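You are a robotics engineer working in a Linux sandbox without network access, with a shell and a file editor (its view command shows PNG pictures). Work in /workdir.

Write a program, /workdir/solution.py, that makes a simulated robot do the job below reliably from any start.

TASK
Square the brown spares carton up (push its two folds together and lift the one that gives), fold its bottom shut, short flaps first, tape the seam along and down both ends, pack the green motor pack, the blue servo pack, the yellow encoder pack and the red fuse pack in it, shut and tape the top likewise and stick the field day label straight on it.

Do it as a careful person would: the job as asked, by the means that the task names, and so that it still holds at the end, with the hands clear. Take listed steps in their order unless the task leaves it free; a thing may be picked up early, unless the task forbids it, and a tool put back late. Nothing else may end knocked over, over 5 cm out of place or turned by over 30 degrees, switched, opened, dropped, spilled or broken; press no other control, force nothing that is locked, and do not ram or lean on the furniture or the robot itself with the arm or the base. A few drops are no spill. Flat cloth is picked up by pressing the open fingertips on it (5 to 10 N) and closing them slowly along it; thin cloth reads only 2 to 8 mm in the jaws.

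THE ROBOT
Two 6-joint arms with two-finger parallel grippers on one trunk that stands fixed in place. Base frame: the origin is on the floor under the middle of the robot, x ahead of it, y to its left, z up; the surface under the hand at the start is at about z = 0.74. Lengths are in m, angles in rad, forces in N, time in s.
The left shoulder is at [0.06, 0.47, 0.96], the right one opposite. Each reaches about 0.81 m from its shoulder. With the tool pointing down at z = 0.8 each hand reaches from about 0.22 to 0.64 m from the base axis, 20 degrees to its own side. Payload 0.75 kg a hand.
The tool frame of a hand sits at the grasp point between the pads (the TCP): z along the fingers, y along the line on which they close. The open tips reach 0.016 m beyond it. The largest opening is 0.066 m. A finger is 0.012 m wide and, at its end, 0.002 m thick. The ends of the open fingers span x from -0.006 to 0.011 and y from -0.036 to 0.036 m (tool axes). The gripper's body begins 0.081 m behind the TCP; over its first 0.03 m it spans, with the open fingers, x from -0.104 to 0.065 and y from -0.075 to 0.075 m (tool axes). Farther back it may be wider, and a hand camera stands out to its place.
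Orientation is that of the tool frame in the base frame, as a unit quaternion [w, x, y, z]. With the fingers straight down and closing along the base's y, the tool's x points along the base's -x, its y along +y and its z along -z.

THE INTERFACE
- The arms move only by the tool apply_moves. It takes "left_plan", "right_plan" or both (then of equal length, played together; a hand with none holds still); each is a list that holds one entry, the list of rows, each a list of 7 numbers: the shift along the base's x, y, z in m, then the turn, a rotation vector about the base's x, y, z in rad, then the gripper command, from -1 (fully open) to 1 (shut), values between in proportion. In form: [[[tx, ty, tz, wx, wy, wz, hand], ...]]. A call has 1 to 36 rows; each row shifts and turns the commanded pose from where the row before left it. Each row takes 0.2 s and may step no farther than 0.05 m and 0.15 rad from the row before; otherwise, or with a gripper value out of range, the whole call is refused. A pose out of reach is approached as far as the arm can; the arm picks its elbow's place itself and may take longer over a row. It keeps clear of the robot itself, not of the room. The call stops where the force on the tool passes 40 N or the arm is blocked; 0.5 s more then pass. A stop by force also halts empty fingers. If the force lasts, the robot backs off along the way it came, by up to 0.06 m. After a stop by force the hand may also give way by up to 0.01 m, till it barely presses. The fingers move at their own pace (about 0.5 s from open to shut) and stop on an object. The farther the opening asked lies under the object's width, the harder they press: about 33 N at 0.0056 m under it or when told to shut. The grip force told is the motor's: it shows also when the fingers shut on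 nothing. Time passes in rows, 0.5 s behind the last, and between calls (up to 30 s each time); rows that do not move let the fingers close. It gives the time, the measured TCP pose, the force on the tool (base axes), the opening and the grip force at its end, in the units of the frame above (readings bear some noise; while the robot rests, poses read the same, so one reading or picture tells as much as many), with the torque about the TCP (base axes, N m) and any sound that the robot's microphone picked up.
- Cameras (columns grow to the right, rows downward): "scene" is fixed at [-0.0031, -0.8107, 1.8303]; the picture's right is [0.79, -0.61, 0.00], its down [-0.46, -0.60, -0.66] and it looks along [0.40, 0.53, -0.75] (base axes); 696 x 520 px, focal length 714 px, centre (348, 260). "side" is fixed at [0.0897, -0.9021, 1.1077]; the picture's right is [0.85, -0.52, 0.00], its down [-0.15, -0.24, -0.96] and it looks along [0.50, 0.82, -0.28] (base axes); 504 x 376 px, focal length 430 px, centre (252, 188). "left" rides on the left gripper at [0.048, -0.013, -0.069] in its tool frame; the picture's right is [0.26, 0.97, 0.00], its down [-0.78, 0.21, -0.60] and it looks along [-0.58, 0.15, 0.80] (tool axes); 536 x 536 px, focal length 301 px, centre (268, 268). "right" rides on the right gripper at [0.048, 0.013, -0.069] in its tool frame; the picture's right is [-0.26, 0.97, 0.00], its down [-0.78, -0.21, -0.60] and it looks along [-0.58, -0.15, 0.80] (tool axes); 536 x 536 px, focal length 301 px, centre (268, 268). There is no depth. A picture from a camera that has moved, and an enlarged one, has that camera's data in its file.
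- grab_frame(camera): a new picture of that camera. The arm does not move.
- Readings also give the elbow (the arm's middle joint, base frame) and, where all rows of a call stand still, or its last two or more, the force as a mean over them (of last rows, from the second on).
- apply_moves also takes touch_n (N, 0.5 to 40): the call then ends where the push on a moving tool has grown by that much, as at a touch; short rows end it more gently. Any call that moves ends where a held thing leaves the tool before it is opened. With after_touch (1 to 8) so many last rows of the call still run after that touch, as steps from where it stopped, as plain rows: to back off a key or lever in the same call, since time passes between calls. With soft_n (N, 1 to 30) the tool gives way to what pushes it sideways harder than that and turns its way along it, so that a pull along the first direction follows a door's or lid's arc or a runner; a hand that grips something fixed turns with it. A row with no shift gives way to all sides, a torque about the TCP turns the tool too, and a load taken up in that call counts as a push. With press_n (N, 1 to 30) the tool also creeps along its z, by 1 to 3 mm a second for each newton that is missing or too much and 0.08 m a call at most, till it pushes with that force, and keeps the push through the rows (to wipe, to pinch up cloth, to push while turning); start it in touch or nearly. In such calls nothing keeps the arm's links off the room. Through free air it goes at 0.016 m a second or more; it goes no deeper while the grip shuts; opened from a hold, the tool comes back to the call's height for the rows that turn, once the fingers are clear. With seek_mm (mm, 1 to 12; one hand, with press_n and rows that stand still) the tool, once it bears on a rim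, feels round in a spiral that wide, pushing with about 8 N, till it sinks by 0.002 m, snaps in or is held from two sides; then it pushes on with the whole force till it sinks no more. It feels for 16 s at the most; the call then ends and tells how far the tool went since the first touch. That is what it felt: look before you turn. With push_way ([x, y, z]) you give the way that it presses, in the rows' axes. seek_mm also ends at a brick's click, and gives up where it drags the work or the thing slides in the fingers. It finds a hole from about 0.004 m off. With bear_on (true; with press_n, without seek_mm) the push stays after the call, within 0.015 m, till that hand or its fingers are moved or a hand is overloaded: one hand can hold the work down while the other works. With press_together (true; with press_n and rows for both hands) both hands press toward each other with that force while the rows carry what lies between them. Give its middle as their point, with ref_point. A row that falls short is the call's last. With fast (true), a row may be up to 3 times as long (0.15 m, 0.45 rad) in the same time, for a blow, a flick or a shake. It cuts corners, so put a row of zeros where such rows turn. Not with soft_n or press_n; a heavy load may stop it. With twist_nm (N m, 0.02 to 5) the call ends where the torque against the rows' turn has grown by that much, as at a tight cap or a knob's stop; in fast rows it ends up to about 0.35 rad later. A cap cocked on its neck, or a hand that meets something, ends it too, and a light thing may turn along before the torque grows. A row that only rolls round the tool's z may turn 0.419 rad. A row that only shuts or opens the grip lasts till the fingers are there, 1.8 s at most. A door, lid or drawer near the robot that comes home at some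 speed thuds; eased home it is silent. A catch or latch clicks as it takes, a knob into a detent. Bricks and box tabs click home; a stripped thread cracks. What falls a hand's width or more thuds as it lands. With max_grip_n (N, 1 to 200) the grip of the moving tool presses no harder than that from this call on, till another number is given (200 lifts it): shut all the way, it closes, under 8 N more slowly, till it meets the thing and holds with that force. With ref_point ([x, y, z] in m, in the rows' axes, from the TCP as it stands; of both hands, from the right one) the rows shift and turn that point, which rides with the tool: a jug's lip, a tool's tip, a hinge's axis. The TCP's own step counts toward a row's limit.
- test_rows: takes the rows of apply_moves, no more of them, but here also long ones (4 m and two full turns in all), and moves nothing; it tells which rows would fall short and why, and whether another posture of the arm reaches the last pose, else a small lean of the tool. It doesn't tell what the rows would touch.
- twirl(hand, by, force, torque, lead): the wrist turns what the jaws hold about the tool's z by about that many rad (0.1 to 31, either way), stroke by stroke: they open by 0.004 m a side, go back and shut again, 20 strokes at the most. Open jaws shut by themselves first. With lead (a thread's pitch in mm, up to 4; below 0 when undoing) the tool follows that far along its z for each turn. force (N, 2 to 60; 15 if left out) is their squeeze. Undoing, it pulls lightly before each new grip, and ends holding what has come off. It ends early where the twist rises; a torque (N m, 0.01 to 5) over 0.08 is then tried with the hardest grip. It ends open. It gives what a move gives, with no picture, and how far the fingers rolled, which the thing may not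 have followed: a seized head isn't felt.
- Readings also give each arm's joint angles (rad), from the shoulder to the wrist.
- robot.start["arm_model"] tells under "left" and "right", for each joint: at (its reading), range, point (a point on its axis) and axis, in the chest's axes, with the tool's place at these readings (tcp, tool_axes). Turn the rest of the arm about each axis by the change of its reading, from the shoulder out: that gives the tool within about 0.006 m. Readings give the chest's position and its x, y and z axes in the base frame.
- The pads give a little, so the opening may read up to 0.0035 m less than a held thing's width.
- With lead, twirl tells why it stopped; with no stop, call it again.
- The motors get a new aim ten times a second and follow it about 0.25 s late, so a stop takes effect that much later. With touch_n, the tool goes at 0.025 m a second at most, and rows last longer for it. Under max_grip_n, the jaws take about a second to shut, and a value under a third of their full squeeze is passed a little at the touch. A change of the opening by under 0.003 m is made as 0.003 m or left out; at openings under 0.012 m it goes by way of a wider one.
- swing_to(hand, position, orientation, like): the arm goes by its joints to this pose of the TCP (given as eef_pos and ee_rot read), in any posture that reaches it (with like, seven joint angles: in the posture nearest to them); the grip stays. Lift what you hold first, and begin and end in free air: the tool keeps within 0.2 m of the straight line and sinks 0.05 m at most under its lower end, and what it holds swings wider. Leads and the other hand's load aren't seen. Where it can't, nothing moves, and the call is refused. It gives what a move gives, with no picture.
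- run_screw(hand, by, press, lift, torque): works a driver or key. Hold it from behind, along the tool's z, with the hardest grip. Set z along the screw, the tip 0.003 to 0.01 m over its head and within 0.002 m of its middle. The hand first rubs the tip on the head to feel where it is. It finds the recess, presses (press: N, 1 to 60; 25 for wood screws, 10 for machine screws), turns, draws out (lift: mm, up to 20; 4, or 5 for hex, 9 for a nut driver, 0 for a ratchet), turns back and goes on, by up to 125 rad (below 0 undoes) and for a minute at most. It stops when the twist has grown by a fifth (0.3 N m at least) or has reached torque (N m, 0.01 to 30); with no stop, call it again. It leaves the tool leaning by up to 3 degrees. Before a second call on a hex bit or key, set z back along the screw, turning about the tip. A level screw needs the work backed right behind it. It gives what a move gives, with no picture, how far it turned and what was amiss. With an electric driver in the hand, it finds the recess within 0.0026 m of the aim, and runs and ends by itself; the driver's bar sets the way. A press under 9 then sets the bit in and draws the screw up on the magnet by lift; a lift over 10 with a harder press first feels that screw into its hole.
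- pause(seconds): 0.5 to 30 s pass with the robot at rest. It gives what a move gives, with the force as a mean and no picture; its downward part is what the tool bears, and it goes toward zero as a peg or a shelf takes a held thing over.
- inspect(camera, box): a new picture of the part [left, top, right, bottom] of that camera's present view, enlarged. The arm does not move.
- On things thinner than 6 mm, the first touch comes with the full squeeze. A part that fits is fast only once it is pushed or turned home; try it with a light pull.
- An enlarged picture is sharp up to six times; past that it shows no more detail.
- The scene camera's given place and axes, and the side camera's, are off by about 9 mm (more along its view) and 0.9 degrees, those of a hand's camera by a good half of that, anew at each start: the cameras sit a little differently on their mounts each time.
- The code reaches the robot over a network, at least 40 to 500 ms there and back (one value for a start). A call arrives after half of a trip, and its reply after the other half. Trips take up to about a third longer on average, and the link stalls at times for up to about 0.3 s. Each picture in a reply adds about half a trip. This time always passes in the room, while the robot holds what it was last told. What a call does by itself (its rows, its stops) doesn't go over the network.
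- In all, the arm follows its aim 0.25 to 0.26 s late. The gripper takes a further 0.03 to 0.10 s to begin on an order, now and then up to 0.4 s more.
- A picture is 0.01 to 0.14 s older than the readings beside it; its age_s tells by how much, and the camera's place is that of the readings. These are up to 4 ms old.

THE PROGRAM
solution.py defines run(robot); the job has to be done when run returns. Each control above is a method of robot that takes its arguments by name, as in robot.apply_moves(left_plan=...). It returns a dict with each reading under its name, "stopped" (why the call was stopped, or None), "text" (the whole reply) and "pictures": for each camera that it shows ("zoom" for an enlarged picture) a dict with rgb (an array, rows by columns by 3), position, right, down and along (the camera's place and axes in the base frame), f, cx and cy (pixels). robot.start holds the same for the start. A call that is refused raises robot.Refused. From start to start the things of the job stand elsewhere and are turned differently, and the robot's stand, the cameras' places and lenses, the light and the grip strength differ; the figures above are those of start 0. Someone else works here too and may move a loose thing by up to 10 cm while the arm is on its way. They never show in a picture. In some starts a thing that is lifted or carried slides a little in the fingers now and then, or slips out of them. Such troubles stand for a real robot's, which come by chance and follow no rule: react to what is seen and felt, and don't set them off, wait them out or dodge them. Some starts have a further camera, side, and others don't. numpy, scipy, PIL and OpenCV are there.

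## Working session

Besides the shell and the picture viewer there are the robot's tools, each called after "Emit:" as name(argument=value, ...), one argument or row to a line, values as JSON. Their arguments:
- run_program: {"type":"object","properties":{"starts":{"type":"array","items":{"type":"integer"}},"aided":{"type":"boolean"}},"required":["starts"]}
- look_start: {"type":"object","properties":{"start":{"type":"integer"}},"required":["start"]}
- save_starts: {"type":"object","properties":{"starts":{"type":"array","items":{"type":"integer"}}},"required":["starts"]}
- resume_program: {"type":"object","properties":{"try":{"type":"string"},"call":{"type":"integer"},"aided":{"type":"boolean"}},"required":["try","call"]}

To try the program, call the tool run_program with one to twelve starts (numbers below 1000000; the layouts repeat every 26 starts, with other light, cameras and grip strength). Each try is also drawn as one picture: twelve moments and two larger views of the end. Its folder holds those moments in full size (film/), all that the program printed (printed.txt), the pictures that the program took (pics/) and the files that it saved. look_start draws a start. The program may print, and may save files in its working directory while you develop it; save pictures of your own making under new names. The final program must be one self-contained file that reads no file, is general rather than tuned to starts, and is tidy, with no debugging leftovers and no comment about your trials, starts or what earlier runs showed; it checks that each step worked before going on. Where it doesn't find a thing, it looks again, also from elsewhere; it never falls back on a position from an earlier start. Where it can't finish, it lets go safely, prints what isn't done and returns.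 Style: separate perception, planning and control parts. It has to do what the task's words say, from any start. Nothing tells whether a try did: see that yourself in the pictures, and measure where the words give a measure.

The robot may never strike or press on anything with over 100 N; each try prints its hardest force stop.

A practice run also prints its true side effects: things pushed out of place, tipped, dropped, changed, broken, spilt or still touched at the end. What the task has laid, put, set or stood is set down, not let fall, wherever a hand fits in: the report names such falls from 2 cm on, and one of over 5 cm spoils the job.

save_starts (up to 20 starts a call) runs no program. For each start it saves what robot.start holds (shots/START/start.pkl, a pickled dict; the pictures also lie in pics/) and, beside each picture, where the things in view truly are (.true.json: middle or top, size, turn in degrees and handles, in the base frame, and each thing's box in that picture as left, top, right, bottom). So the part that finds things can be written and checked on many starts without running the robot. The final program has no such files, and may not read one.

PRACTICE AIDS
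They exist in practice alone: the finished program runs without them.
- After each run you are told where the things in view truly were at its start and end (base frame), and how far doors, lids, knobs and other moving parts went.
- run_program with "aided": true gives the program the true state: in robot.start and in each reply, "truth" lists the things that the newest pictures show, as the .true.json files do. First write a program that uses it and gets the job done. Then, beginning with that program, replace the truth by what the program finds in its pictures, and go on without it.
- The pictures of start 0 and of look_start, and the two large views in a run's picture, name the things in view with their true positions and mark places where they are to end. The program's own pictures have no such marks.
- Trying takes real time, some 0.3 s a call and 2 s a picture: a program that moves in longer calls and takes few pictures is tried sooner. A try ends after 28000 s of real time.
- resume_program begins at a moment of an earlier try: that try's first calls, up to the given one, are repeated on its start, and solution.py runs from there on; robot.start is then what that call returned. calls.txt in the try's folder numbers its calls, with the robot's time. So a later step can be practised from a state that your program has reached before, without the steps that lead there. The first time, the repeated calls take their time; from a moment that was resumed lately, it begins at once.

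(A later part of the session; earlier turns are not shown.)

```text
Trouble in squaring the carton up: the fold doesn't give.
Trouble in squaring the carton up: the fold doesn't give.
Trouble in taping its top: stopped in row 3 (right hand): the held thing left the tool; the commanded pose is now the measured one.
Trouble in sticking the label on: stopped in row 4 (right hand): the arm was blocked (hand on something outside); the commanded pose is now the measured one.
done 992 1524.2

start 23: the program ran to its end; ended at 599 s after 404 calls; force stops 0; side effects: none; picture: runs/102_start23/film.png
truly, at the start (base frame, m): brown spares carton middle [0.47, -0.175, 0.742], turned -90.0 degrees; green motor pack middle [0.353, 0.119, 0.76], turned -57.0 degrees; brown spares carton inside top [0.425, -0.175, 0.818], turned -90.0 degrees; blue servo pack middle [0.481, -0.013, 0.757], turned 179.0 degrees; yellow encoder pack middle [0.461, 0.224, 0.759], turned -43.0 degrees; red fuse pack middle [0.488, 0.134, 0.752], turned -115.0 degrees; field day label middle [0.575, 0.07, 0.815], turned -90.0 degrees; brown spares carton back bottom flap middle [0.381, -0.325, 0.751], turned to 0.0 degrees (shut 90.0, open 0.0); brown spares carton back wall middle [0.47, -0.325, 0.751], turned to 178.0 degrees (shut 90.0, open 0.0); brown spares carton right bottom flap middle [0.385, -0.36, 0.744], turned to -0.0 degrees (shut 90.0, open 0.0); brown spares carton front bottom flap middle [0.381, -0.175, 0.742], turned to 0.0 degrees (shut 90.0, open 0.0); brown spares carton left bottom flap middle [0.385, -0.14, 0.748], turned to 0.0 degrees (shut 90.0, open 0.0); brown spares carton right wall middle [0.47, -0.36, 0.744], turned to 2.0 degrees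 (shut 90.0, open 0.0); brown spares carton left wall middle [0.47, -0.14, 0.748], turned to 2.0 degrees (shut 90.0, open 0.0); brown spares carton back top flap middle [0.559, -0.325, 0.751], turned to 0.0 degrees (shut 90.0, open 0.0); brown spares carton right top flap middle [0.555, -0.36, 0.744], turned to -0.0 degrees (shut 90.0, open 0.0)
truly, at the end (base frame, m): brown spares carton middle [0.349, -0.182, 0.866], turned -52.0 degrees; green motor pack middle [0.377, 0.341, 0.76], turned -22.0 degrees; brown spares carton inside top [0.41, -0.134, 0.911], turned -52.0 degrees; blue servo pack middle [0.552, 0.444, 0.757], turned 176.0 degrees; yellow encoder pack middle [0.461, 0.224, 0.759], turned -43.0 degrees; red fuse pack middle [0.436, 0.439, 0.752], turned 40.0 degrees; field day label middle [0.575, 0.07, 0.815], turned -90.0 degrees; brown spares carton left bottom flap middle [0.365, -0.08, 0.911], turned to 94.0 degrees (shut 90.0, open 0.0); brown spares carton right bottom flap middle [0.459, -0.194, 0.91], turned to 94.1 degrees (shut 90.0, open 0.0); brown spares carton left wall middle [0.342, -0.049, 0.866], turned to 87.5 degrees (shut 90.0, open 0.0); brown spares carton right wall middle [0.481, -0.225, 0.866], turned to 87.5 degrees (shut 90.0, open 0.0); brown spares carton front bottom flap middle [0.379, -0.158, 0.917], turned to 90.3 degrees (shut 90.0, open 0.0); brown spares carton back bottom flap middle [0.444, -0.115, 0.917], turned to 90.4 degrees (shut 90.0, open 0.0); brown spares carton left top flap middle [0.342, -0.049, 0.782], turned to 0.0 degrees (shut 90.0, open 0.0); brown spares carton right top flap middle [0.481, -0.225, 0.782], turned to -0.0 degrees (shut 90.0, open 0.0); brown spares carton back wall middle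 [0.474, -0.092, 0.866], turned to 92.5 degrees (shut 90.0, open 0.0)
truly, parts that move: brown spares carton back bottom flap turns from 90 (shut) to 0 (open) degrees: 0 at the start, -33.2 to 90.4 on the way, 90.4 at the end; brown spares carton back wall turns from 90 (shut) to 0 (open) degrees: 178 at the start, 45 to 178 on the way, 92.5 at the end; brown spares carton right bottom flap turns from 90 (shut) to 0 (open) degrees: -0 at the start, -0 to 155.1 on the way, 94.1 at the end; brown spares carton front bottom flap turns from 90 (shut) to 0 (open) degrees: 0 at the start, -30.2 to 90.4 on the way, 90.3 at the end; brown spares carton left bottom flap turns from 90 (shut) to 0 (open) degrees: 0 at the start, 0 to 154.9 on the way, 94 at the end; brown spares carton right wall turns from 90 (shut) to 0 (open) degrees: 2 at the start, 2 to 135 on the way, 87.5 at the end; brown spares carton left wall turns from 90 (shut) to 0 (open) degrees: 2 at the start, 2 to 135 on the way, 87.5 at the end; brown spares carton back top flap turns from 90 (shut) to 0 (open) degrees: 0 at the start, -0.1 to 3.3 on the way, 0.7 at the end
Trouble in making room: stopped in row 5 (left hand): the held thing left the tool; the commanded pose is now the measured one.
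Trouble in turning it over: there is no room or no reach to roll the carton over.
Trouble in turning it over: there is no room or no reach to roll the carton over.
Trouble in turning it over: there is no room or no reach to roll the carton over.
Trouble in turning it over: there is no room or no reach to roll the carton over.
Trouble in turning it over: there is no room or no reach to roll the carton over.

start 24: the program ran to its end; ended at 1427 s after 947 calls; force stops 0; side effects: none; picture: runs/102_start24/film.png
truly, at the start (base frame, m): brown spares carton middle [0.484, -0.228, 0.742], turned -121.0 degrees; green motor pack middle [0.374, 0.03, 0.76], turned -94.0 degrees; brown spares carton inside top [0.446, -0.205, 0.818], turned -121.0 degrees; blue servo pack middle [0.451, 0.077, 0.757], turned 84.0 degrees; yellow encoder pack middle [0.443, 0.164, 0.759], turned -89.0 degrees; red fuse pack middle [0.339, 0.149, 0.752], turned 55.0 degrees; field day label middle [0.593, 0.065, 0.815], turned -72.0 degrees; brown spares carton back bottom flap middle [0.331, -0.311, 0.751], turned to 0.0 degrees (shut 90.0, open 0.0); brown spares carton front bottom flap middle [0.408, -0.182, 0.742], turned to 0.0 degrees (shut 90.0, open 0.0); brown spares carton right bottom flap middle [0.317, -0.343, 0.744], turned to -0.0 degrees (shut 90.0, open 0.0); brown spares carton left bottom flap middle [0.429, -0.154, 0.748], turned to 0.0 degrees (shut 90.0, open 0.0); brown spares carton back wall middle [0.408, -0.356, 0.751], turned to 178.0 degrees (shut 90.0, open 0.0); brown spares carton right wall middle [0.39, -0.387, 0.744], turned to 2.0 degrees (shut 90.0, open 0.0); brown spares carton left wall middle [0.502, -0.198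, 0.748], turned to 2.0 degrees (shut 90.0, open 0.0); brown spares carton back top flap middle [0.484, -0.402, 0.751], turned to 0.0 degrees (shut 90.0, open 0.0); brown spares carton right top flap middle [0.463, -0.43, 0.744], turned to -0.0 degrees (shut 90.0, open 0.0)
truly, at the end (base frame, m): brown spares carton middle [0.451, -0.143, 0.792], turned -57.0 degrees; green motor pack middle [0.414, -0.164, 0.767], turned -57.0 degrees; brown spares carton inside top [0.386, -0.184, 0.748], turned -57.0 degrees; blue servo pack middle [0.357, -0.198, 0.76], turned 122.0 degrees; yellow encoder pack middle [0.358, -0.198, 0.796], turned 31.0 degrees; red fuse pack middle [0.417, -0.163, 0.799], turned 32.0 degrees; field day label middle [0.359, -0.197, 0.845], turned -151.0 degrees; brown spares carton back top flap middle [0.351, -0.201, 0.843], turned to 90.5 degrees (shut 90.0, open 0.0); brown spares carton right top flap middle [0.426, -0.244, 0.836], turned to 94.4 degrees (shut 90.0, open 0.0); brown spares carton back wall middle [0.319, -0.222, 0.792], turned to 88.5 degrees (shut 90.0, open 0.0); brown spares carton right wall middle [0.445, -0.276, 0.792], turned to 91.5 degrees (shut 90.0, open 0.0); brown spares carton front top flap middle [0.419, -0.163, 0.843], turned to 90.4 degrees (shut 90.0, open 0.0); brown spares carton left top flap middle [0.344, -0.12, 0.836], turned to 94.0 degrees (shut 90.0, open 0.0); brown spares carton right bottom flap middle [0.425, -0.244, 0.745], turned to 89.7 degrees (shut 90.0, open 0.0); brown spares carton back bottom flap middle [0.351, -0.201, 0.742], turned to 90.0 degrees (shut 90.0, open 0.0); brown spares carton left wall middle [0.325, -0.088, 0.792], turned to 91.5 degrees (shut 90.0, open 0.0)
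truly, parts that move: brown spares carton back bottom flap turns from 90 (shut) to 0 (open) degrees: 0 at the start, -41.7 to 90.5 on the way, 90 at the end; brown spares carton front bottom flap turns from 90 (shut) to 0 (open) degrees: 0 at the start, -25.4 to 90.5 on the way, 90 at the end; brown spares carton right bottom flap turns from 90 (shut) to 0 (open) degrees: -0 at the start, -0 to 155.7 on the way, 89.7 at the end; brown spares carton left bottom flap turns from 90 (shut) to 0 (open) degrees: 0 at the start, 0 to 153 on the way, 89.7 at the end; brown spares carton back wall turns from 90 (shut) to 0 (open) degrees: 178 at the start, 45 to 178 on the way, 88.5 at the end; brown spares carton right wall turns from 90 (shut) to 0 (open) degrees: 2 at the start, 2 to 135 on the way, 91.5 at the end; brown spares carton left wall turns from 90 (shut) to 0 (open) degrees: 2 at the start, 2 to 135 on the way, 91.5 at the end; brown spares carton back top flap turns from 90 (shut) to 0 (open) degrees: 0 at the start, -88.6 to 90.5 on the way, 90.5 at the end
Trouble in taping its bottom: the tape doesn't run all along the seam and down both ends.
Trouble in packing the yellow pack: stopped in row 5 (left hand): the held thing left the tool; the commanded pose is now the measured one.
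done 947 1427.3

start 25: the program ran to its end; ended at 1274 s after 929 calls; force stops 0; side effects: none; picture: runs/102_start25/film.png
truly, at the start (base frame, m): green motor pack middle [0.439, 0.077, 0.76], turned -136.0 degrees; brown spares carton inside top [0.475, -0.175, 0.818], turned -90.0 degrees; blue servo pack middle [0.533, 0.196, 0.757], turned -100.0 degrees; yellow encoder pack middle [0.448, 0.231, 0.759], turned -25.0 degrees; red fuse pack middle [0.541, 0.092, 0.752], turned -51.0 degrees; field day label middle [0.625, 0.07, 0.815], turned -90.0 degrees; brown spares carton left bottom flap middle [0.435, -0.14, 0.748], turned to 0.0 degrees (shut 90.0, open 0.0); brown spares carton front bottom flap middle [0.431, -0.175, 0.742], turned to 0.0 degrees (shut 90.0, open 0.0); brown spares carton left wall middle [0.52, -0.14, 0.748], turned to 2.0 degrees (shut 90.0, open 0.0); brown spares carton back bottom flap middle [0.431, -0.325, 0.751], turned to 0.0 degrees (shut 90.0, open 0.0); brown spares carton right bottom flap middle [0.435, -0.36, 0.744], turned to -0.0 degrees (shut 90.0, open 0.0); brown spares carton back wall middle [0.52, -0.325, 0.751], turned to 178.0 degrees (shut 90.0, open 0.0); brown spares carton left top flap middle [0.605, -0.14, 0.748], turned to 0.0 degrees (shut 90.0, open 0.0); brown spares carton front top flap middle [0.609, -0.175, 0.742], turned to 0.0 degrees (shut 90.0, open 0.0); brown spares carton right wall middle [0.52, -0.36, 0.744], turned to 2.0 degrees (shut 90.0, open 0.0)
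truly, at the end (base frame, m): brown spares carton middle [0.478, -0.119, 0.792], turned -60.0 degrees; green motor pack middle [0.439, -0.144, 0.767], turned 120.0 degrees; brown spares carton inside top [0.412, -0.157, 0.748], turned -60.0 degrees; blue servo pack middle [0.389, -0.174, 0.76], turned 122.0 degrees; yellow encoder pack middle [0.388, -0.176, 0.796], turned 31.0 degrees; red fuse pack middle [0.58, 0.438, 0.752], turned -49.0 degrees; field day label middle [0.625, 0.07, 0.815], turned -90.0 degrees; brown spares carton back top flap middle [0.324, -0.215, 0.869], turned to -48.1 degrees (shut 90.0, open 0.0); brown spares carton left top flap middle [0.358, -0.063, 0.877], turned to 0.7 degrees (shut 90.0, open 0.0); brown spares carton right top flap middle [0.469, -0.257, 0.877], turned to 0.0 degrees (shut 90.0, open 0.0); brown spares carton front top flap middle [0.504, -0.104, 0.867], turned to -51.8 degrees (shut 90.0, open 0.0); brown spares carton back wall middle [0.348, -0.201, 0.792], turned to 92.5 degrees (shut 90.0, open 0.0); brown spares carton left wall middle [0.357, -0.063, 0.792], turned to 87.5 degrees (shut 90.0, open 0.0); brown spares carton right wall middle [0.469, -0.257, 0.792], turned to 87.5 degrees (shut 90.0, open 0.0); brown spares carton back bottom flap middle [0.381, -0.182, 0.742], turned to 90.0 degrees (shut 90.0, open 0.0); brown spares carton left bottom flap middle [0.378, -0.095, 0.745], turned to 89.7 degrees (shut 90.0, open 0.0)
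truly, parts that move: brown spares carton left bottom flap turns from 90 (shut) to 0 (open) degrees: 0 at the start, 0 to 153.3 on the way, 89.7 at the end; brown spares carton front bottom flap turns from 90 (shut) to 0 (open) degrees: 0 at the start, -24.9 to 90.5 on the way, 90 at the end; brown spares carton left wall turns from 90 (shut) to 0 (open) degrees: 2 at the start, 2 to 135 on the way, 87.5 at the end; brown spares carton back bottom flap turns from 90 (shut) to 0 (open) degrees: 0 at the start, -38.7 to 90.4 on the way, 90 at the end; brown spares carton right bottom flap turns from 90 (shut) to 0 (open) degrees: -0 at the start, -0.2 to 155.3 on the way, 89.7 at the end; brown spares carton back wall turns from 90 (shut) to 0 (open) degrees: 178 at the start, 45 to 178 on the way, 92.5 at the end; brown spares carton left top flap turns from 90 (shut) to 0 (open) degrees: 0 at the start, 0 to 0.7 on the way, 0.7 at the end; brown spares carton front top flap turns from 90 (shut) to 0 (open) degrees: 0 at the start, -93.6 to 1.4 on the way, -51.8 at the end
Trouble in packing the yellow pack: the yellow pack doesn't lie in its place.
Trouble in packing the yellow pack: the yellow pack doesn't lie in its place.
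Trouble in packing the yellow pack: the yellow pack doesn't lie in its place.
Trouble in packing the yellow pack: the yellow pack doesn't lie in its place.
Trouble in packing the yellow pack: the yellow pack doesn't lie in its place.
FAILED at 10 929

start 34: the program ran to its end; ended at 1519 s after 962 calls; force stops 0; side effects: none; picture: runs/102_start34/film.png
truly, at the start (base frame, m): brown spares carton middle [0.383, -0.287, 0.742], turned -7.0 degrees; green motor pack middle [0.329, 0.038, 0.76], turned -167.0 degrees; brown spares carton inside top [0.377, -0.331, 0.818], turned -7.0 degrees; blue servo pack middle [0.58, -0.101, 0.757], turned 53.0 degrees; yellow encoder pack middle [0.421, -0.121, 0.759], turned 109.0 degrees; red fuse pack middle [0.402, 0.117, 0.752], turned 161.0 degrees; field day label middle [0.501, 0.013, 0.815], turned -90.0 degrees; label feeder middle [0.537, 0.013, 0.777], turned -90.0 degrees; brown spares carton left top flap middle [0.359, -0.198, 0.748], turned to 0.0 degrees (shut 90.0, open 0.0); brown spares carton front bottom flap middle [0.371, -0.375, 0.742], turned to 0.0 degrees (shut 90.0, open 0.0); brown spares carton left bottom flap middle [0.337, -0.367, 0.748], turned to 0.0 degrees (shut 90.0, open 0.0); brown spares carton front top flap middle [0.394, -0.199, 0.742], turned to 0.0 degrees (shut 90.0, open 0.0); brown spares carton back bottom flap middle [0.52, -0.394, 0.751], turned to 0.0 degrees (shut 90.0, open 0.0); brown spares carton left wall middle [0.348, -0.282, 0.748], turned to 2.0 degrees (shut 90.0, open 0.0); brown spares carton right bottom flap middle [0.555, -0.395, 0.744], turned to -0.0 degrees (shut 90.0, open 0.0); red tape gun middle [0.433, -0.629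, 0.769], turned 15.0 degrees
truly, at the end (base frame, m): brown spares carton middle [0.449, -0.128, 0.792], turned -58.0 degrees; green motor pack middle [0.412, -0.15, 0.767], turned 122.0 degrees; brown spares carton inside top [0.384, -0.169, 0.748], turned -58.0 degrees; blue servo pack middle [0.358, -0.178, 0.76], turned -58.0 degrees; yellow encoder pack middle [0.356, -0.183, 0.796], turned 32.0 degrees; red fuse pack middle [0.402, 0.117, 0.752], turned 161.0 degrees; field day label middle [0.501, 0.013, 0.815], turned -90.0 degrees; brown spares carton back top flap middle [0.291, -0.221, 0.868], turned to -49.4 degrees (shut 90.0, open 0.0); brown spares carton left top flap middle [0.323, -0.072, 0.877], turned to 0.3 degrees (shut 90.0, open 0.0); brown spares carton right top flap middle [0.442, -0.261, 0.877], turned to 0.0 degrees (shut 90.0, open 0.0); brown spares carton front top flap middle [0.474, -0.112, 0.866], turned to -52.5 degrees (shut 90.0, open 0.0); brown spares carton back wall middle [0.316, -0.205, 0.792], turned to 87.9 degrees (shut 90.0, open 0.0); brown spares carton left wall middle [0.323, -0.072, 0.792], turned to 92.1 degrees (shut 90.0, open 0.0); brown spares carton right wall middle [0.442, -0.261, 0.792], turned to 92.1 degrees (shut 90.0, open 0.0); brown spares carton back bottom flap middle [0.348, -0.185, 0.742], turned to 89.9 degrees (shut 90.0, open 0.0); brown spares carton left bottom flap middle [0.342, -0.105, 0.746], turned to 89.7 degrees (shut 90.0, open 0.0)
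truly, parts that move: brown spares carton left top flap turns from 90 (shut) to 0 (open) degrees: 0 at the start, 0 to 0.5 on the way, 0.3 at the end; brown spares carton front bottom flap turns from 90 (shut) to 0 (open) degrees: 0 at the start, -25.7 to 90.4 on the way, 90.1 at the end; brown spares carton left bottom flap turns from 90 (shut) to 0 (open) degrees: 0 at the start, 0 to 153.1 on the way, 89.7 at the end; brown spares carton front top flap turns from 90 (shut) to 0 (open) degrees: 0 at the start, -93.6 to 1.6 on the way, -52.5 at the end; brown spares carton back bottom flap turns from 90 (shut) to 0 (open) degrees: 0 at the start, -37.4 to 90.4 on the way, 89.9 at the end; brown spares carton left wall turns from 90 (shut) to 0 (open) degrees: 2 at the start, 2 to 135 on the way, 92.1 at the end; brown spares carton right bottom flap turns from 90 (shut) to 0 (open) degrees: -0 at the start, -0.2 to 155.7 on the way, 89.7 at the end; brown spares carton back wall turns from 90 (shut) to 0 (open) degrees: 178 at the start, 45 to 178 on the way, 87.9 at the end
Trouble in packing the yellow pack: the yellow pack doesn't lie in its place.
Trouble in packing the yellow pack: the yellow pack doesn't lie in its place.
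Trouble in packing the yellow pack: the yellow pack doesn't lie in its place.
Trouble in packing the yellow pack: the yellow pack doesn't lie in its place.
Trouble in packing the yellow pack: the yellow pack doesn't lie in its place.
FAILED at 10 962
```

```bash
cd /workdir; wc -l src/*.py; ls runs | tail -12; cat src/j_job.py
```

```text
   259 src/a_geom.py
   201 src/b_things.py
   161 src/c_view.py
   431 src/d_see.py
   360 src/e_moves.py
   562 src/f_plan.py
   216 src/g_rig.py
   195 src/h_hands.py
   481 src/j_job.py
   166 src/y_dev.py
  3032 total
100_start8
101_start2
101_start8
102_start18
102_start19
102_start20
102_start21
102_start22
102_start23
102_start24
102_start25
102_start34


# ======================================================================
# Control: the job
# ======================================================================


class Job:
    """The steps of the job. Each one checks its result, and can be begun again after trouble."""

    def __init__(self, robot):
        self.troubles = (Trouble, robot.Refused)
        self.rig = Rig(robot)
        self.planner = Planner({side: self.rig[side].model for side in SIDES}, None)
        self.hands = Hands(self.rig, self.planner)
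        self.eyes = Eyes(robot, self.rig)
        self.scout = Scout(self.eyes, self.hands)
        self.work = None  # the frame in which the carton is best worked on
        self.in_hand = None  # the name of what a hand holds, with its grasp
        self.gun_place = None  # the frame in which the tape gun was found
        self.peeled = None  # the way in which a hand holds the label
        self.tries = 0  # how often the present step has been begun before

    @property
    def things(self):
        return self.planner.world.things

    @property
    def carton(self):
        return self.things["carton"]

    def steps(self):
        return [("finding the things", self.scout.survey),
                ("making room", self.make_room),
                ("squaring the carton up", self.square),
                ("standing it bottom up", self.stand),
                ("folding its bottom shut", self.fold),
                ("taping its bottom", self.tape),
                ("turning it over", self.turn_over),
                ("opening its top wide", self.spread),
                *[("packing the " + TITLES[name], functools.partial(self.pack, name)) for name in PACKS],
                ("folding its top shut", self.fold),
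                ("taping its top", self.tape),
                ("sticking the label on", self.label),
                ("clearing the hands", self.finish)]

    def attempt(self, words, step):
        for self.tries in range(5):
            try:
                step()
                return True
            except self.troubles as trouble:
                print("Trouble in %s: %s." % (words, trouble))
                self.recover()
        return False

    def recover(self):
        """Draw the hands clear, and set down what they hold."""
        actions = [functools.partial(action, side) for action in (self.hands.withdraw, self.hands.take_over) for side in SIDES]
        if self.in_hand:
            name, grasp = self.in_hand
            if self.rig[grasp.side].gap < (0.01 if name == "gun" else grasp.block.size[1] - 0.0045):
                self.scout.fallen[name] = vec(*self.rig[grasp.side].pose.p[:2], TABLE)
                self.let_go(grasp.side)
            else:
                actions.append(self.return_gun if name == "gun" else lambda: self.put(name, grasp, grasp.block))
        for action in actions:
            try:
                action()
            except self.troubles as trouble:
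                print("Trouble in drawing clear: %s." % trouble)

    def let_go(self, side):
        self.hands.hold(side)
        self.in_hand = self.planner.world.lifted = None

    def approach(self, name, plan):
        """Bring the hands to the start of the move that plan() gives for a thing, seeing that it still lies there."""
        for _ in range(4):
            move, before = plan(), self.things[name]
            self.hands.begin(move)
            if self.scout.stays(name, list(move.paths)):
                if self.things[name] is not before:
                    move = plan()
                    self.hands.begin(move)
                return move
        raise Trouble("the %s doesn't stay put" % TITLES[name])

    def reach(self, paths, speed=0.15):
        """Go along paths in free air, and make sure to be at their ends."""
        self.rig.go(paths, speed)
        self.rig.settle(list(paths))
        self.expect(paths, 0.008, "a hand is held up on its way")

    def expect(self, sides, tolerance, complaint):
        if any(self.rig[side].pose.gap(self.rig[side].aim)[0] > tolerance for side in sides):
            raise Trouble(complaint)

    def finish(self):
        for side in SIDES:
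            self.hands.rest(side)

    # ---- the packs

    def take(self, name, side, stowing=False):
        grasp = self.approach(name, lambda: self.planner.grasp(name, side, self.things[name], stowing))
        self.reach(part(grasp, 1, 2))
        self.rig.go(part(grasp, 2), 0.06)
        self.expect([side], 0.008, "the hand doesn't get down to the " + TITLES[name])
        self.rig.set_jaws(side, min(grasp.block.size[:2]) - 0.008)
        misses = np.abs(self.rig[side].gap - 0.001 - grasp.block.size[:2])
        if misses.min() > 0.006:
            self.rig.set_jaws(side, grasp.gap)
            raise Trouble("the jaws missed the " + TITLES[name])
        if misses[0] < misses[1] - 0.003:
            grasp = grasp._replace(block=Block(grasp.block.pose, grasp.block.size[[1, 0, 2]]))
        beyond = grasp.block.pose.inv()(self.rig[side].pose.p) - grasp.grip.p
        grasp = grasp._replace(grip=grasp.grip.shifted(X * beyond))
        self.hands.hold(side, Block(Pose(), grasp.block.size), grasp.grip)
        self.in_hand = name, grasp
        self.planner.world.lifted = name
        self.rig.go({side: grasp.paths[side][1::-1]}, 0.1)
        return grasp

    def lower(self, grasp, path):
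        """Set a held pack down along a path, and leave it. It touches down early if it has slid in the jaws."""
        side = grasp.side
        self.hands.travel(side, path)
        self.reach({side: path[1]}, 0.1)
        self.rig.go({side: path[2].pushing(-Z)}, 0.04)
        self.expect([side], 0.024, "the pack doesn't get down to its place")
        self.rig.go({side: path[2].shifted(Z * max(self.rig[side].pose.p[2] - path[2].p[2] - 0.004, 0))})
        self.rig.set_jaws(side, grasp.block.size[1] + 0.009)
        self.let_go(side)
        self.rig.go({side: path[1::-1]}, 0.1)

    def put(self, name, grasp, block):
        self.lower(grasp, descent(block.pose * grasp.grip))
        self.things[name] = block
        self.scout.locate(name, sights=self.scout.sights([grasp.side]))

    def hand_over(self, name, side):
        grasp = self.take(name, side)
        self.put(name, grasp, self.planner.handing_over(name, grasp))

    def park(self, traffic):
        """Move the packs that are in the way."""
        planner = self.planner
        for _ in range(12):
            names = [name for name in PACKS if planner.in_the_way(name, traffic, self.work)]
            if not names:
                return
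            name, side = planner.first_to_move(names)
            if side == "right":
                self.hand_over(name, side)
            else:
                grasp = self.take(name, side)
                self.put(name, grasp, planner.parking(name, grasp, traffic))
        raise Trouble("the packs can't be got out of the way")

    def stow(self, name, shift):
        """Put a pack in its place in the carton, aiming so far off along the seam; returns the sizes of all in there."""
        def plan():
            release = stowed(self.carton, name, sizes)[0].shifted(shift * self.carton.frame.R[:, 1])
            return Move({"right": descent(release * grasp.grip, 0.16)}, 0)

        planner = self.planner
        if not planner.can(planner.grasp, name, "right", self.things[name], True):
            self.hand_over(name, "left")
        grasp = self.take(name, "right", True)
        sizes = {other: block.size for other, block in {**planner.world.packed, name: grasp.block}.items()}
        self.lower(grasp, self.approach("carton", plan).paths["right"])
        self.things[name] = Block(stowed(self.carton, name, sizes)[1].pose, sizes[name])
        return sizes

    def pack(self, name):
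        """Stow a pack, and do it again till it lies where the short flaps will pass it."""
        shift = 0.0
        for _ in range(3):
            sizes = self.stow(name, shift)
            block = self.things[name] = self.scout.look_inside(name) or self.scout.locate(name)
            lying = Block(self.carton.frame.inv() * block.pose, block.size)
            if stowed(self.carton, name, sizes)[1].distance(block.corners()).max() < 0:
                del self.things[name]
                self.planner.world.packed[name] = lying
                return
            shift -= 0.6 * float(np.clip(lying.pose.p[1], -0.01, 0.01))
        raise Trouble("the %s doesn't lie in its place" % TITLES[name])

    # ---- the carton

    def make_room(self):
        """Clear the packs away, and drag the flat carton to where both hands can square it up."""
        planner = self.planner
        self.work = self.work or planner.work_place()
        for _ in range(8):
            way = planner.way(self.carton, planner.squaring_place(self.carton))
            self.park(planner.traffic(way, self.work))
            if len(way) == 1:
                return
            move = self.approach("carton", lambda: planner.drag(self.carton, way[1]))
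            self.rig.go(part(move, 1, 2))
            self.rig.go(part(move, 2, -2), 0.05, 0.25)
            self.rig.go(part(move, -2))
            self.things["carton"] = way[1]
            self.scout.locate("carton")
        raise Trouble("the flat carton doesn't get to its place")

    def square(self):
        if self.scout.locate("carton").angle < rad(86):
            self.raise_walls((0.001, 0.004, -0.002)[self.tries % 3])
            if self.scout.locate("carton").angle < rad(86):
                raise Trouble("the carton doesn't stay square")

    def raise_walls(self, above):
        """Push the two folds together so that the right one rises, and bend the walls on past square till they stay."""
        def push(forces, speed):
            """Push with these forces at these angles; returns how far apart the fingertips then are."""
            rig.go({"left": [at_fold(left, "left", STOP_AT_FOLD, 0, inward=force / 3, down=3) for force in forces.values()],
                    "right": [at_rising_fold(right, rise, force, above=above) for rise, force in forces.items()]}, speed)
            return norm(rig["left"].pose(TIP) - rig["right"].pose(TIP))

        def rising(low, high):
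            return {rise: force for rise, force in FOLD_PUSH.items() if low < rise <= high}

        rig = self.rig
        self.approach("carton", lambda: Move(squaring(self.carton.frame), 0))
        frame, angle = self.carton.frame, math.degrees(self.carton.angle if self.carton.angle > rad(20) else FLAT)
        rig.go({side: at_fold(frame, side, x, 0.015) for side, x in BESIDE_FOLDS.items()})
        rig.go({side: at_fold(frame, side, x, 0, down=2) for side, x in BESIDE_FOLDS.items()}, 0.03)
        left, right = (frame.shifted(Z * (rig[side].pose(TIP)[2] - TABLE)) for side in SIDES)
        rig.go({"left": at_fold(left, "left", BESIDE_FOLDS["left"], 0.004)})
        self.reach({"left": at_fold(left, "left", STOP_AT_FOLD, 0.004),
                    "right": at_rising_fold(right, angle, outside=0.015, above=above)}, 0.05)
        rig.go({"left": at_fold(left, "left", STOP_AT_FOLD, 0, down=3)}, 0.03)
        span = push({angle: 3, **rising(angle, 2)}, 0.04)
        if angle < 20 and span - push(rising(2, 30), 0.02) < 0.005:
            push({2: 6, angle: 0}, 0.04)
            raise Trouble("the fold doesn't give")
        push(rising(max(angle, 30), 90) or {90: 3}, 0.045)
        rig.go({"right": at_rising_fold(right, 90, 2, 8)})
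        rig.go({"left": leaving_fold(left)})
        rig.go({"right": [at_rising_fold(right, rise, 2, 8) for rise in OVERBEND]}, 0.06)
        rig.pause(8)
        rig.go({"right": [at_rising_fold(right, rise, above=0.004) for rise in OVERBEND[::-1]]
                + [at_rising_fold(right, 88, above=0.03), at_rising_fold(right, 88, above=0.08)]}, 0.06)
        self.things["carton"] = Sleeve(frame, rad(88))

    def carry(self, goal, plan, *arguments):
        """Take the carton between both hands, and set it down as the goal, by the move that the plan gives for it."""
        rig = self.rig
        move = self.approach("carton", lambda: plan(self.carton, *arguments)[0])
        self.reach(part(move, 1, 2))
        rig.go(part(move, 2, 4), 0.05)
        if abs(norm(rig["left"].pose(TIP) - rig["right"].pose(TIP)) - 2 * END) > 0.015:
            raise Trouble("the hands haven't got the carton between them")
        rig.go(part(move, 4, -3), 0.06, 0.4)
        rig.go(part(move, -3, -2), 0.04)
        rig.go(part(move, -2), 0.1)
        self.things["carton"] = goal
        self.scout.locate("carton")

    def slide(self, frame):
        self.carry(self.carton.moved(frame), self.planner.sliding, frame)

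    def arrange(self, least=1.0):
        """Slide the carton back to its work place if it has strayed."""
        for slack in (least, least + 0.5, least + 1):
            distance, angle = self.carton.frame.gap(self.work)
            strayed = distance > 0.015 * slack or angle > rad(5 * slack)
            if strayed and self.planner.can(self.planner.sliding, self.carton, self.work):
                self.slide(self.work)

    def stand(self):
        if isinstance(self.carton, Sleeve):
            axis = self.work.shifted(Z * (FLAP + TALL / 2))
            self.carry(Carton(self.work, True, (0, 0, 0, 0)), self.planner.rolling, axis, (90,))

    def turn_over(self):
        if self.carton.inverted:
            self.arrange()
            goal = Carton(self.work, False, (0, 0, 0, 0))
            self.carry(goal, self.planner.rolling, clamp_axis(goal), (180, -180))

    def bend(self, bending, seconds, flaps, rest):
        """Bend two flaps, and hold them for a while; returns their angles as they then rest."""
        self.arrange(1 if self.tries else 1.7)
        move = self.approach("carton", lambda: self.planner.on_flaps(bending, self.carton))
        self.things["carton"] = self.carton.bent(flaps, rad(rest))
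        self.reach(part(move, 1, 2))
        self.rig.push(part(move, 2, -3), 0.045)
        self.rig.pause(seconds)
        self.rig.go(part(move, -3), 0.08)
        return np.degrees(self.scout.locate("carton").flaps[flaps])

    def spread(self):
        rest = -STAY * spread_angle(self.carton)
        if self.scout.locate("carton").flaps[LONG_FLAPS].max() > rad(-30):
            if self.bend(spreading, 3, LONG_FLAPS, rest).max() > rest + 26:
                raise Trouble("a long flap doesn't stay out")

    def fold(self):
        """Fold the short flaps down, unless a long one lies over them already, and then the long ones."""
        flaps = np.degrees((self.scout.locate("carton") if self.tries else self.carton).flaps)
        if flaps[SHORT_FLAPS].min() < 60 or flaps[LONG_FLAPS].max() < 40:
            self.spread()
            if self.bend(folding_short, 10, SHORT_FLAPS, 90).min() < 60:
                raise Trouble("a short flap doesn't stay down")
        if self.bend(folding_long, 8, LONG_FLAPS, 48).min() < 28:
            raise Trouble("a long flap doesn't stay down")

    # ---- the tape

    def set_gun_right(self):
        """See that the gun lies so that it can be taken; after a fall it may not."""
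        rig, planner = self.rig, self.planner
        for _ in range(6):
            gun = self.scout.locate("gun")
            self.gun_place = self.gun_place or gun.frame
            if gun.up > 0 and planner.can(planner.gun_grasp, self.carton.moved(self.work)):
                return
            move = self.approach("gun", lambda: planner.gun_righting(self.gun_place))
            self.reach(part(move, 1, 3))
            rig.set_jaws("right", move.pinch)
            try:
                rig.go(part(move, 3, -2), 0.06, 0.3)
            finally:
                rig.set_jaws("right", move.gap)
            rig.go(part(move, -2), 0.08)
            self.things["gun"] = move.gun
        raise Trouble("the tape gun doesn't lie so that it can be taken")

    def take_gun(self):
        grasp = self.approach("gun", lambda: self.planner.gun_grasp(self.carton))
        self.reach(part(grasp, 1, 2))
        self.rig.go(part(grasp, 2), 0.05)
        self.rig.set_jaws("right", 0)
        if abs(self.rig["right"].gap - self.things["gun"].handle.size[1]) > 0.0045:
            self.rig.set_jaws("right", grasp.gap)
            raise Trouble("the jaws missed the tape gun")
        self.hold_gun(grasp)
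        self.rig.go(part(grasp, 1, 2), 0.08)
        self.hold_gun(grasp._replace(grip=sagged(grasp.grip, 0.5)))

    def hold_gun(self, grasp):
        self.hands.hold("right", Gun(Pose()), grasp.grip, GUN_WEIGHT, GUN_BALANCE)
        self.in_hand = "gun", grasp
        self.planner.world.lifted = "gun"

    def sight_gun(self):
        """See how the gun lies in the hand, which the left hand faces."""
        hand, grasp = self.rig["right"].pose, self.in_hand[1]
        gun = find_held_gun([self.eyes.read(self.eyes.view(camera)) for camera in ("left", "scene")],
                            Gun(hand * grasp.grip.inv()))
        if gun is None:
            raise Trouble("the tape gun is not to be seen in the hand")
        self.hold_gun(grasp._replace(grip=gun.frame.inv() * hand))

    def return_gun(self):
        move = self.planner.gun_return(self.gun_place, self.in_hand[1].grip)
        path = move.paths["right"]
        self.hands.travel("right", path[1:])
        self.reach({"right": path[1]})
        self.rig.go({"right": path[2]}, 0.04)
        self.things["gun"] = Gun(move.frame)
        self.let_go("right")
        self.rig.go({"right": path[2].shifted(-Z * 0.002)})
        self.rig.set_jaws("right", move.gap)
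        self.rig.go({"right": path[1::-1]}, 0.1)

    def roll(self, run, speed, spin=0.6):
        self.rig.go({"right": taping(self.carton, self.in_hand[1].grip, [run])}, speed, spin)

    def meet(self, run):
        """Press the roller on an end of the carton, and take the carton to be where the roller comes to rest."""
        arm, roller = self.rig["right"], self.in_hand[1].grip.inv()(GUN_ROLLER)
        seam = self.carton.frame.R[:, 1]
        for _ in range(3):
            self.roll(run, 0.03)
            beyond = (arm.pose(roller) - arm.aim(roller)) @ seam
            self.things["carton"] = self.carton.moved(self.carton.frame.shifted(beyond * seam))
            if abs(beyond) < 0.003:
                break

    def run_tape(self):
        """Hold the flaps shut with the left hand, and run the gun up one end, along the seam and down the other end."""
        def plan():
            return Move({"right": taping(self.carton, self.in_hand[1].grip), "left": holding_flaps(self.carton)}, MAX_GAP)

        rig = self.rig
        self.approach("carton", plan)
        self.sight_gun()
        self.hands.begin(plan())
        holding = holding_flaps(self.carton)
        rig.go({"left": holding[1]})
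        rig.go({"left": holding[2]}, 0.05)
        self.things["carton"] = self.carton.bent(LONG_FLAPS, rad(70))
        self.reach({"right": taping(self.carton, self.in_hand[1].grip, ["come"])}, 0.06)
        self.meet("meet near end")
        self.roll("climb", 0.03)
        aside = holding_aside(self.carton)
        rig.go({"left": rig["left"].aim.slack().shifted(Z * 0.03 + self.carton.frame.R[:, 1] * 0.01)}, 0.06)
        rig.set_jaws("left", 0)
        rig.go({"left": aside}, 0.06)
        self.roll("run", 0.04)
        self.roll("round", 0.02)
        rig.settle(["right"], tries=1)
        self.meet("meet far end")
        self.roll("cut", 0.02, 0.2)
        self.things["carton"] = self.carton.folded(90, 90, 90, 90)
        rig.go({"left": aside[0].shifted(Z * 0.05)}, 0.06)
        self.roll("leave", 0.12)

    def tape(self):
        if not self.in_hand:
            self.set_gun_right()
            self.arrange()
            self.take_gun()
        self.run_tape()
        self.return_gun()
        self.scout.locate("carton")
        if not all(tape_shown(self.scout.look_at_end(side), self.carton, side) for side in SIDES):
            self.things["carton"] = self.carton.bent(LONG_FLAPS, rad(90))
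            raise Trouble("the tape doesn't run all along the seam and down both ends")

    # ---- the label

    def peel(self):
        """Pinch the label's free end, and draw it off the feeder."""
        planner = self.planner
        self.scout.locate("feeder")
        goal = planner.labelling_place()
        if goal is not self.carton:
            self.slide(goal.frame)
        self.scout.locate("feeder", [planner.labelling()[0].side])
        way = self.approach("feeder", lambda: planner.labelling()[0])
        self.reach(part(way, 1, 2))
        self.reach(part(way, 2, 3), 0.04)
        self.rig.set_jaws(way.side, 0)
        self.rig.go(part(way, 3), 0.03)
        self.hands.hold(way.side, Block(Pose(-Z * 0.025), LABEL + Z * 0.05), label_grip(20, way.flip, way.skew))
        self.peeled = way

    def stick(self, way):
        """Lay the label down, and press it on with the other hand as the first one lets go."""
        def plan():
            return Move({side: laying(label_place(self.carton, side), way.flip, way.skew)}, 0)

        rig, side, other = self.rig, way.side, OTHER[way.side]
        path = self.approach("carton", plan).paths[side]
        self.reach({side: path[1]}, 0.05)
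        rig.go({side: path[2:4]}, 0.03)
        self.hands.hold(side)
        dabs = [dabbing(label_place(self.carton, side), x, way.tilt) for x in (0.031, 0.005, -0.033)]
        self.hands.travel(other, [dabs[0][0].shifted(Z * 0.05)] + sum(dabs, []), 0.03, other_stays=True)
        rig.go({other: dabs[0] + dabs[1][:2]}, 0.04)
        rig.set_jaws(side, 0.008)
        self.peeled = None
        rig.go({side: path[4:]}, 0.03)
        rig.go({other: dabs[1][2:] + dabs[2] + [dabs[2][0].shifted(Z * 0.08)]}, 0.04)

    def label(self):
        if not self.peeled and (not self.tries or self.scout.look_at_label() is None):
            self.peel()
        if self.peeled:
            self.stick(self.peeled)
        askew = self.scout.look_at_label()
        if askew is None:
            raise Trouble("the label is not on the carton")
        if askew > rad(10):
            raise Trouble("the label is not straight")


def run(robot):
    job = Job(robot)
    steps = job.steps()
    for k, (words, step) in enumerate(steps):
        if not job.attempt(words, step):
            print("Not done: " + ", ".join(words for words, _ in steps[k:]) + ".")
            return
    print("The job is done.")
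```

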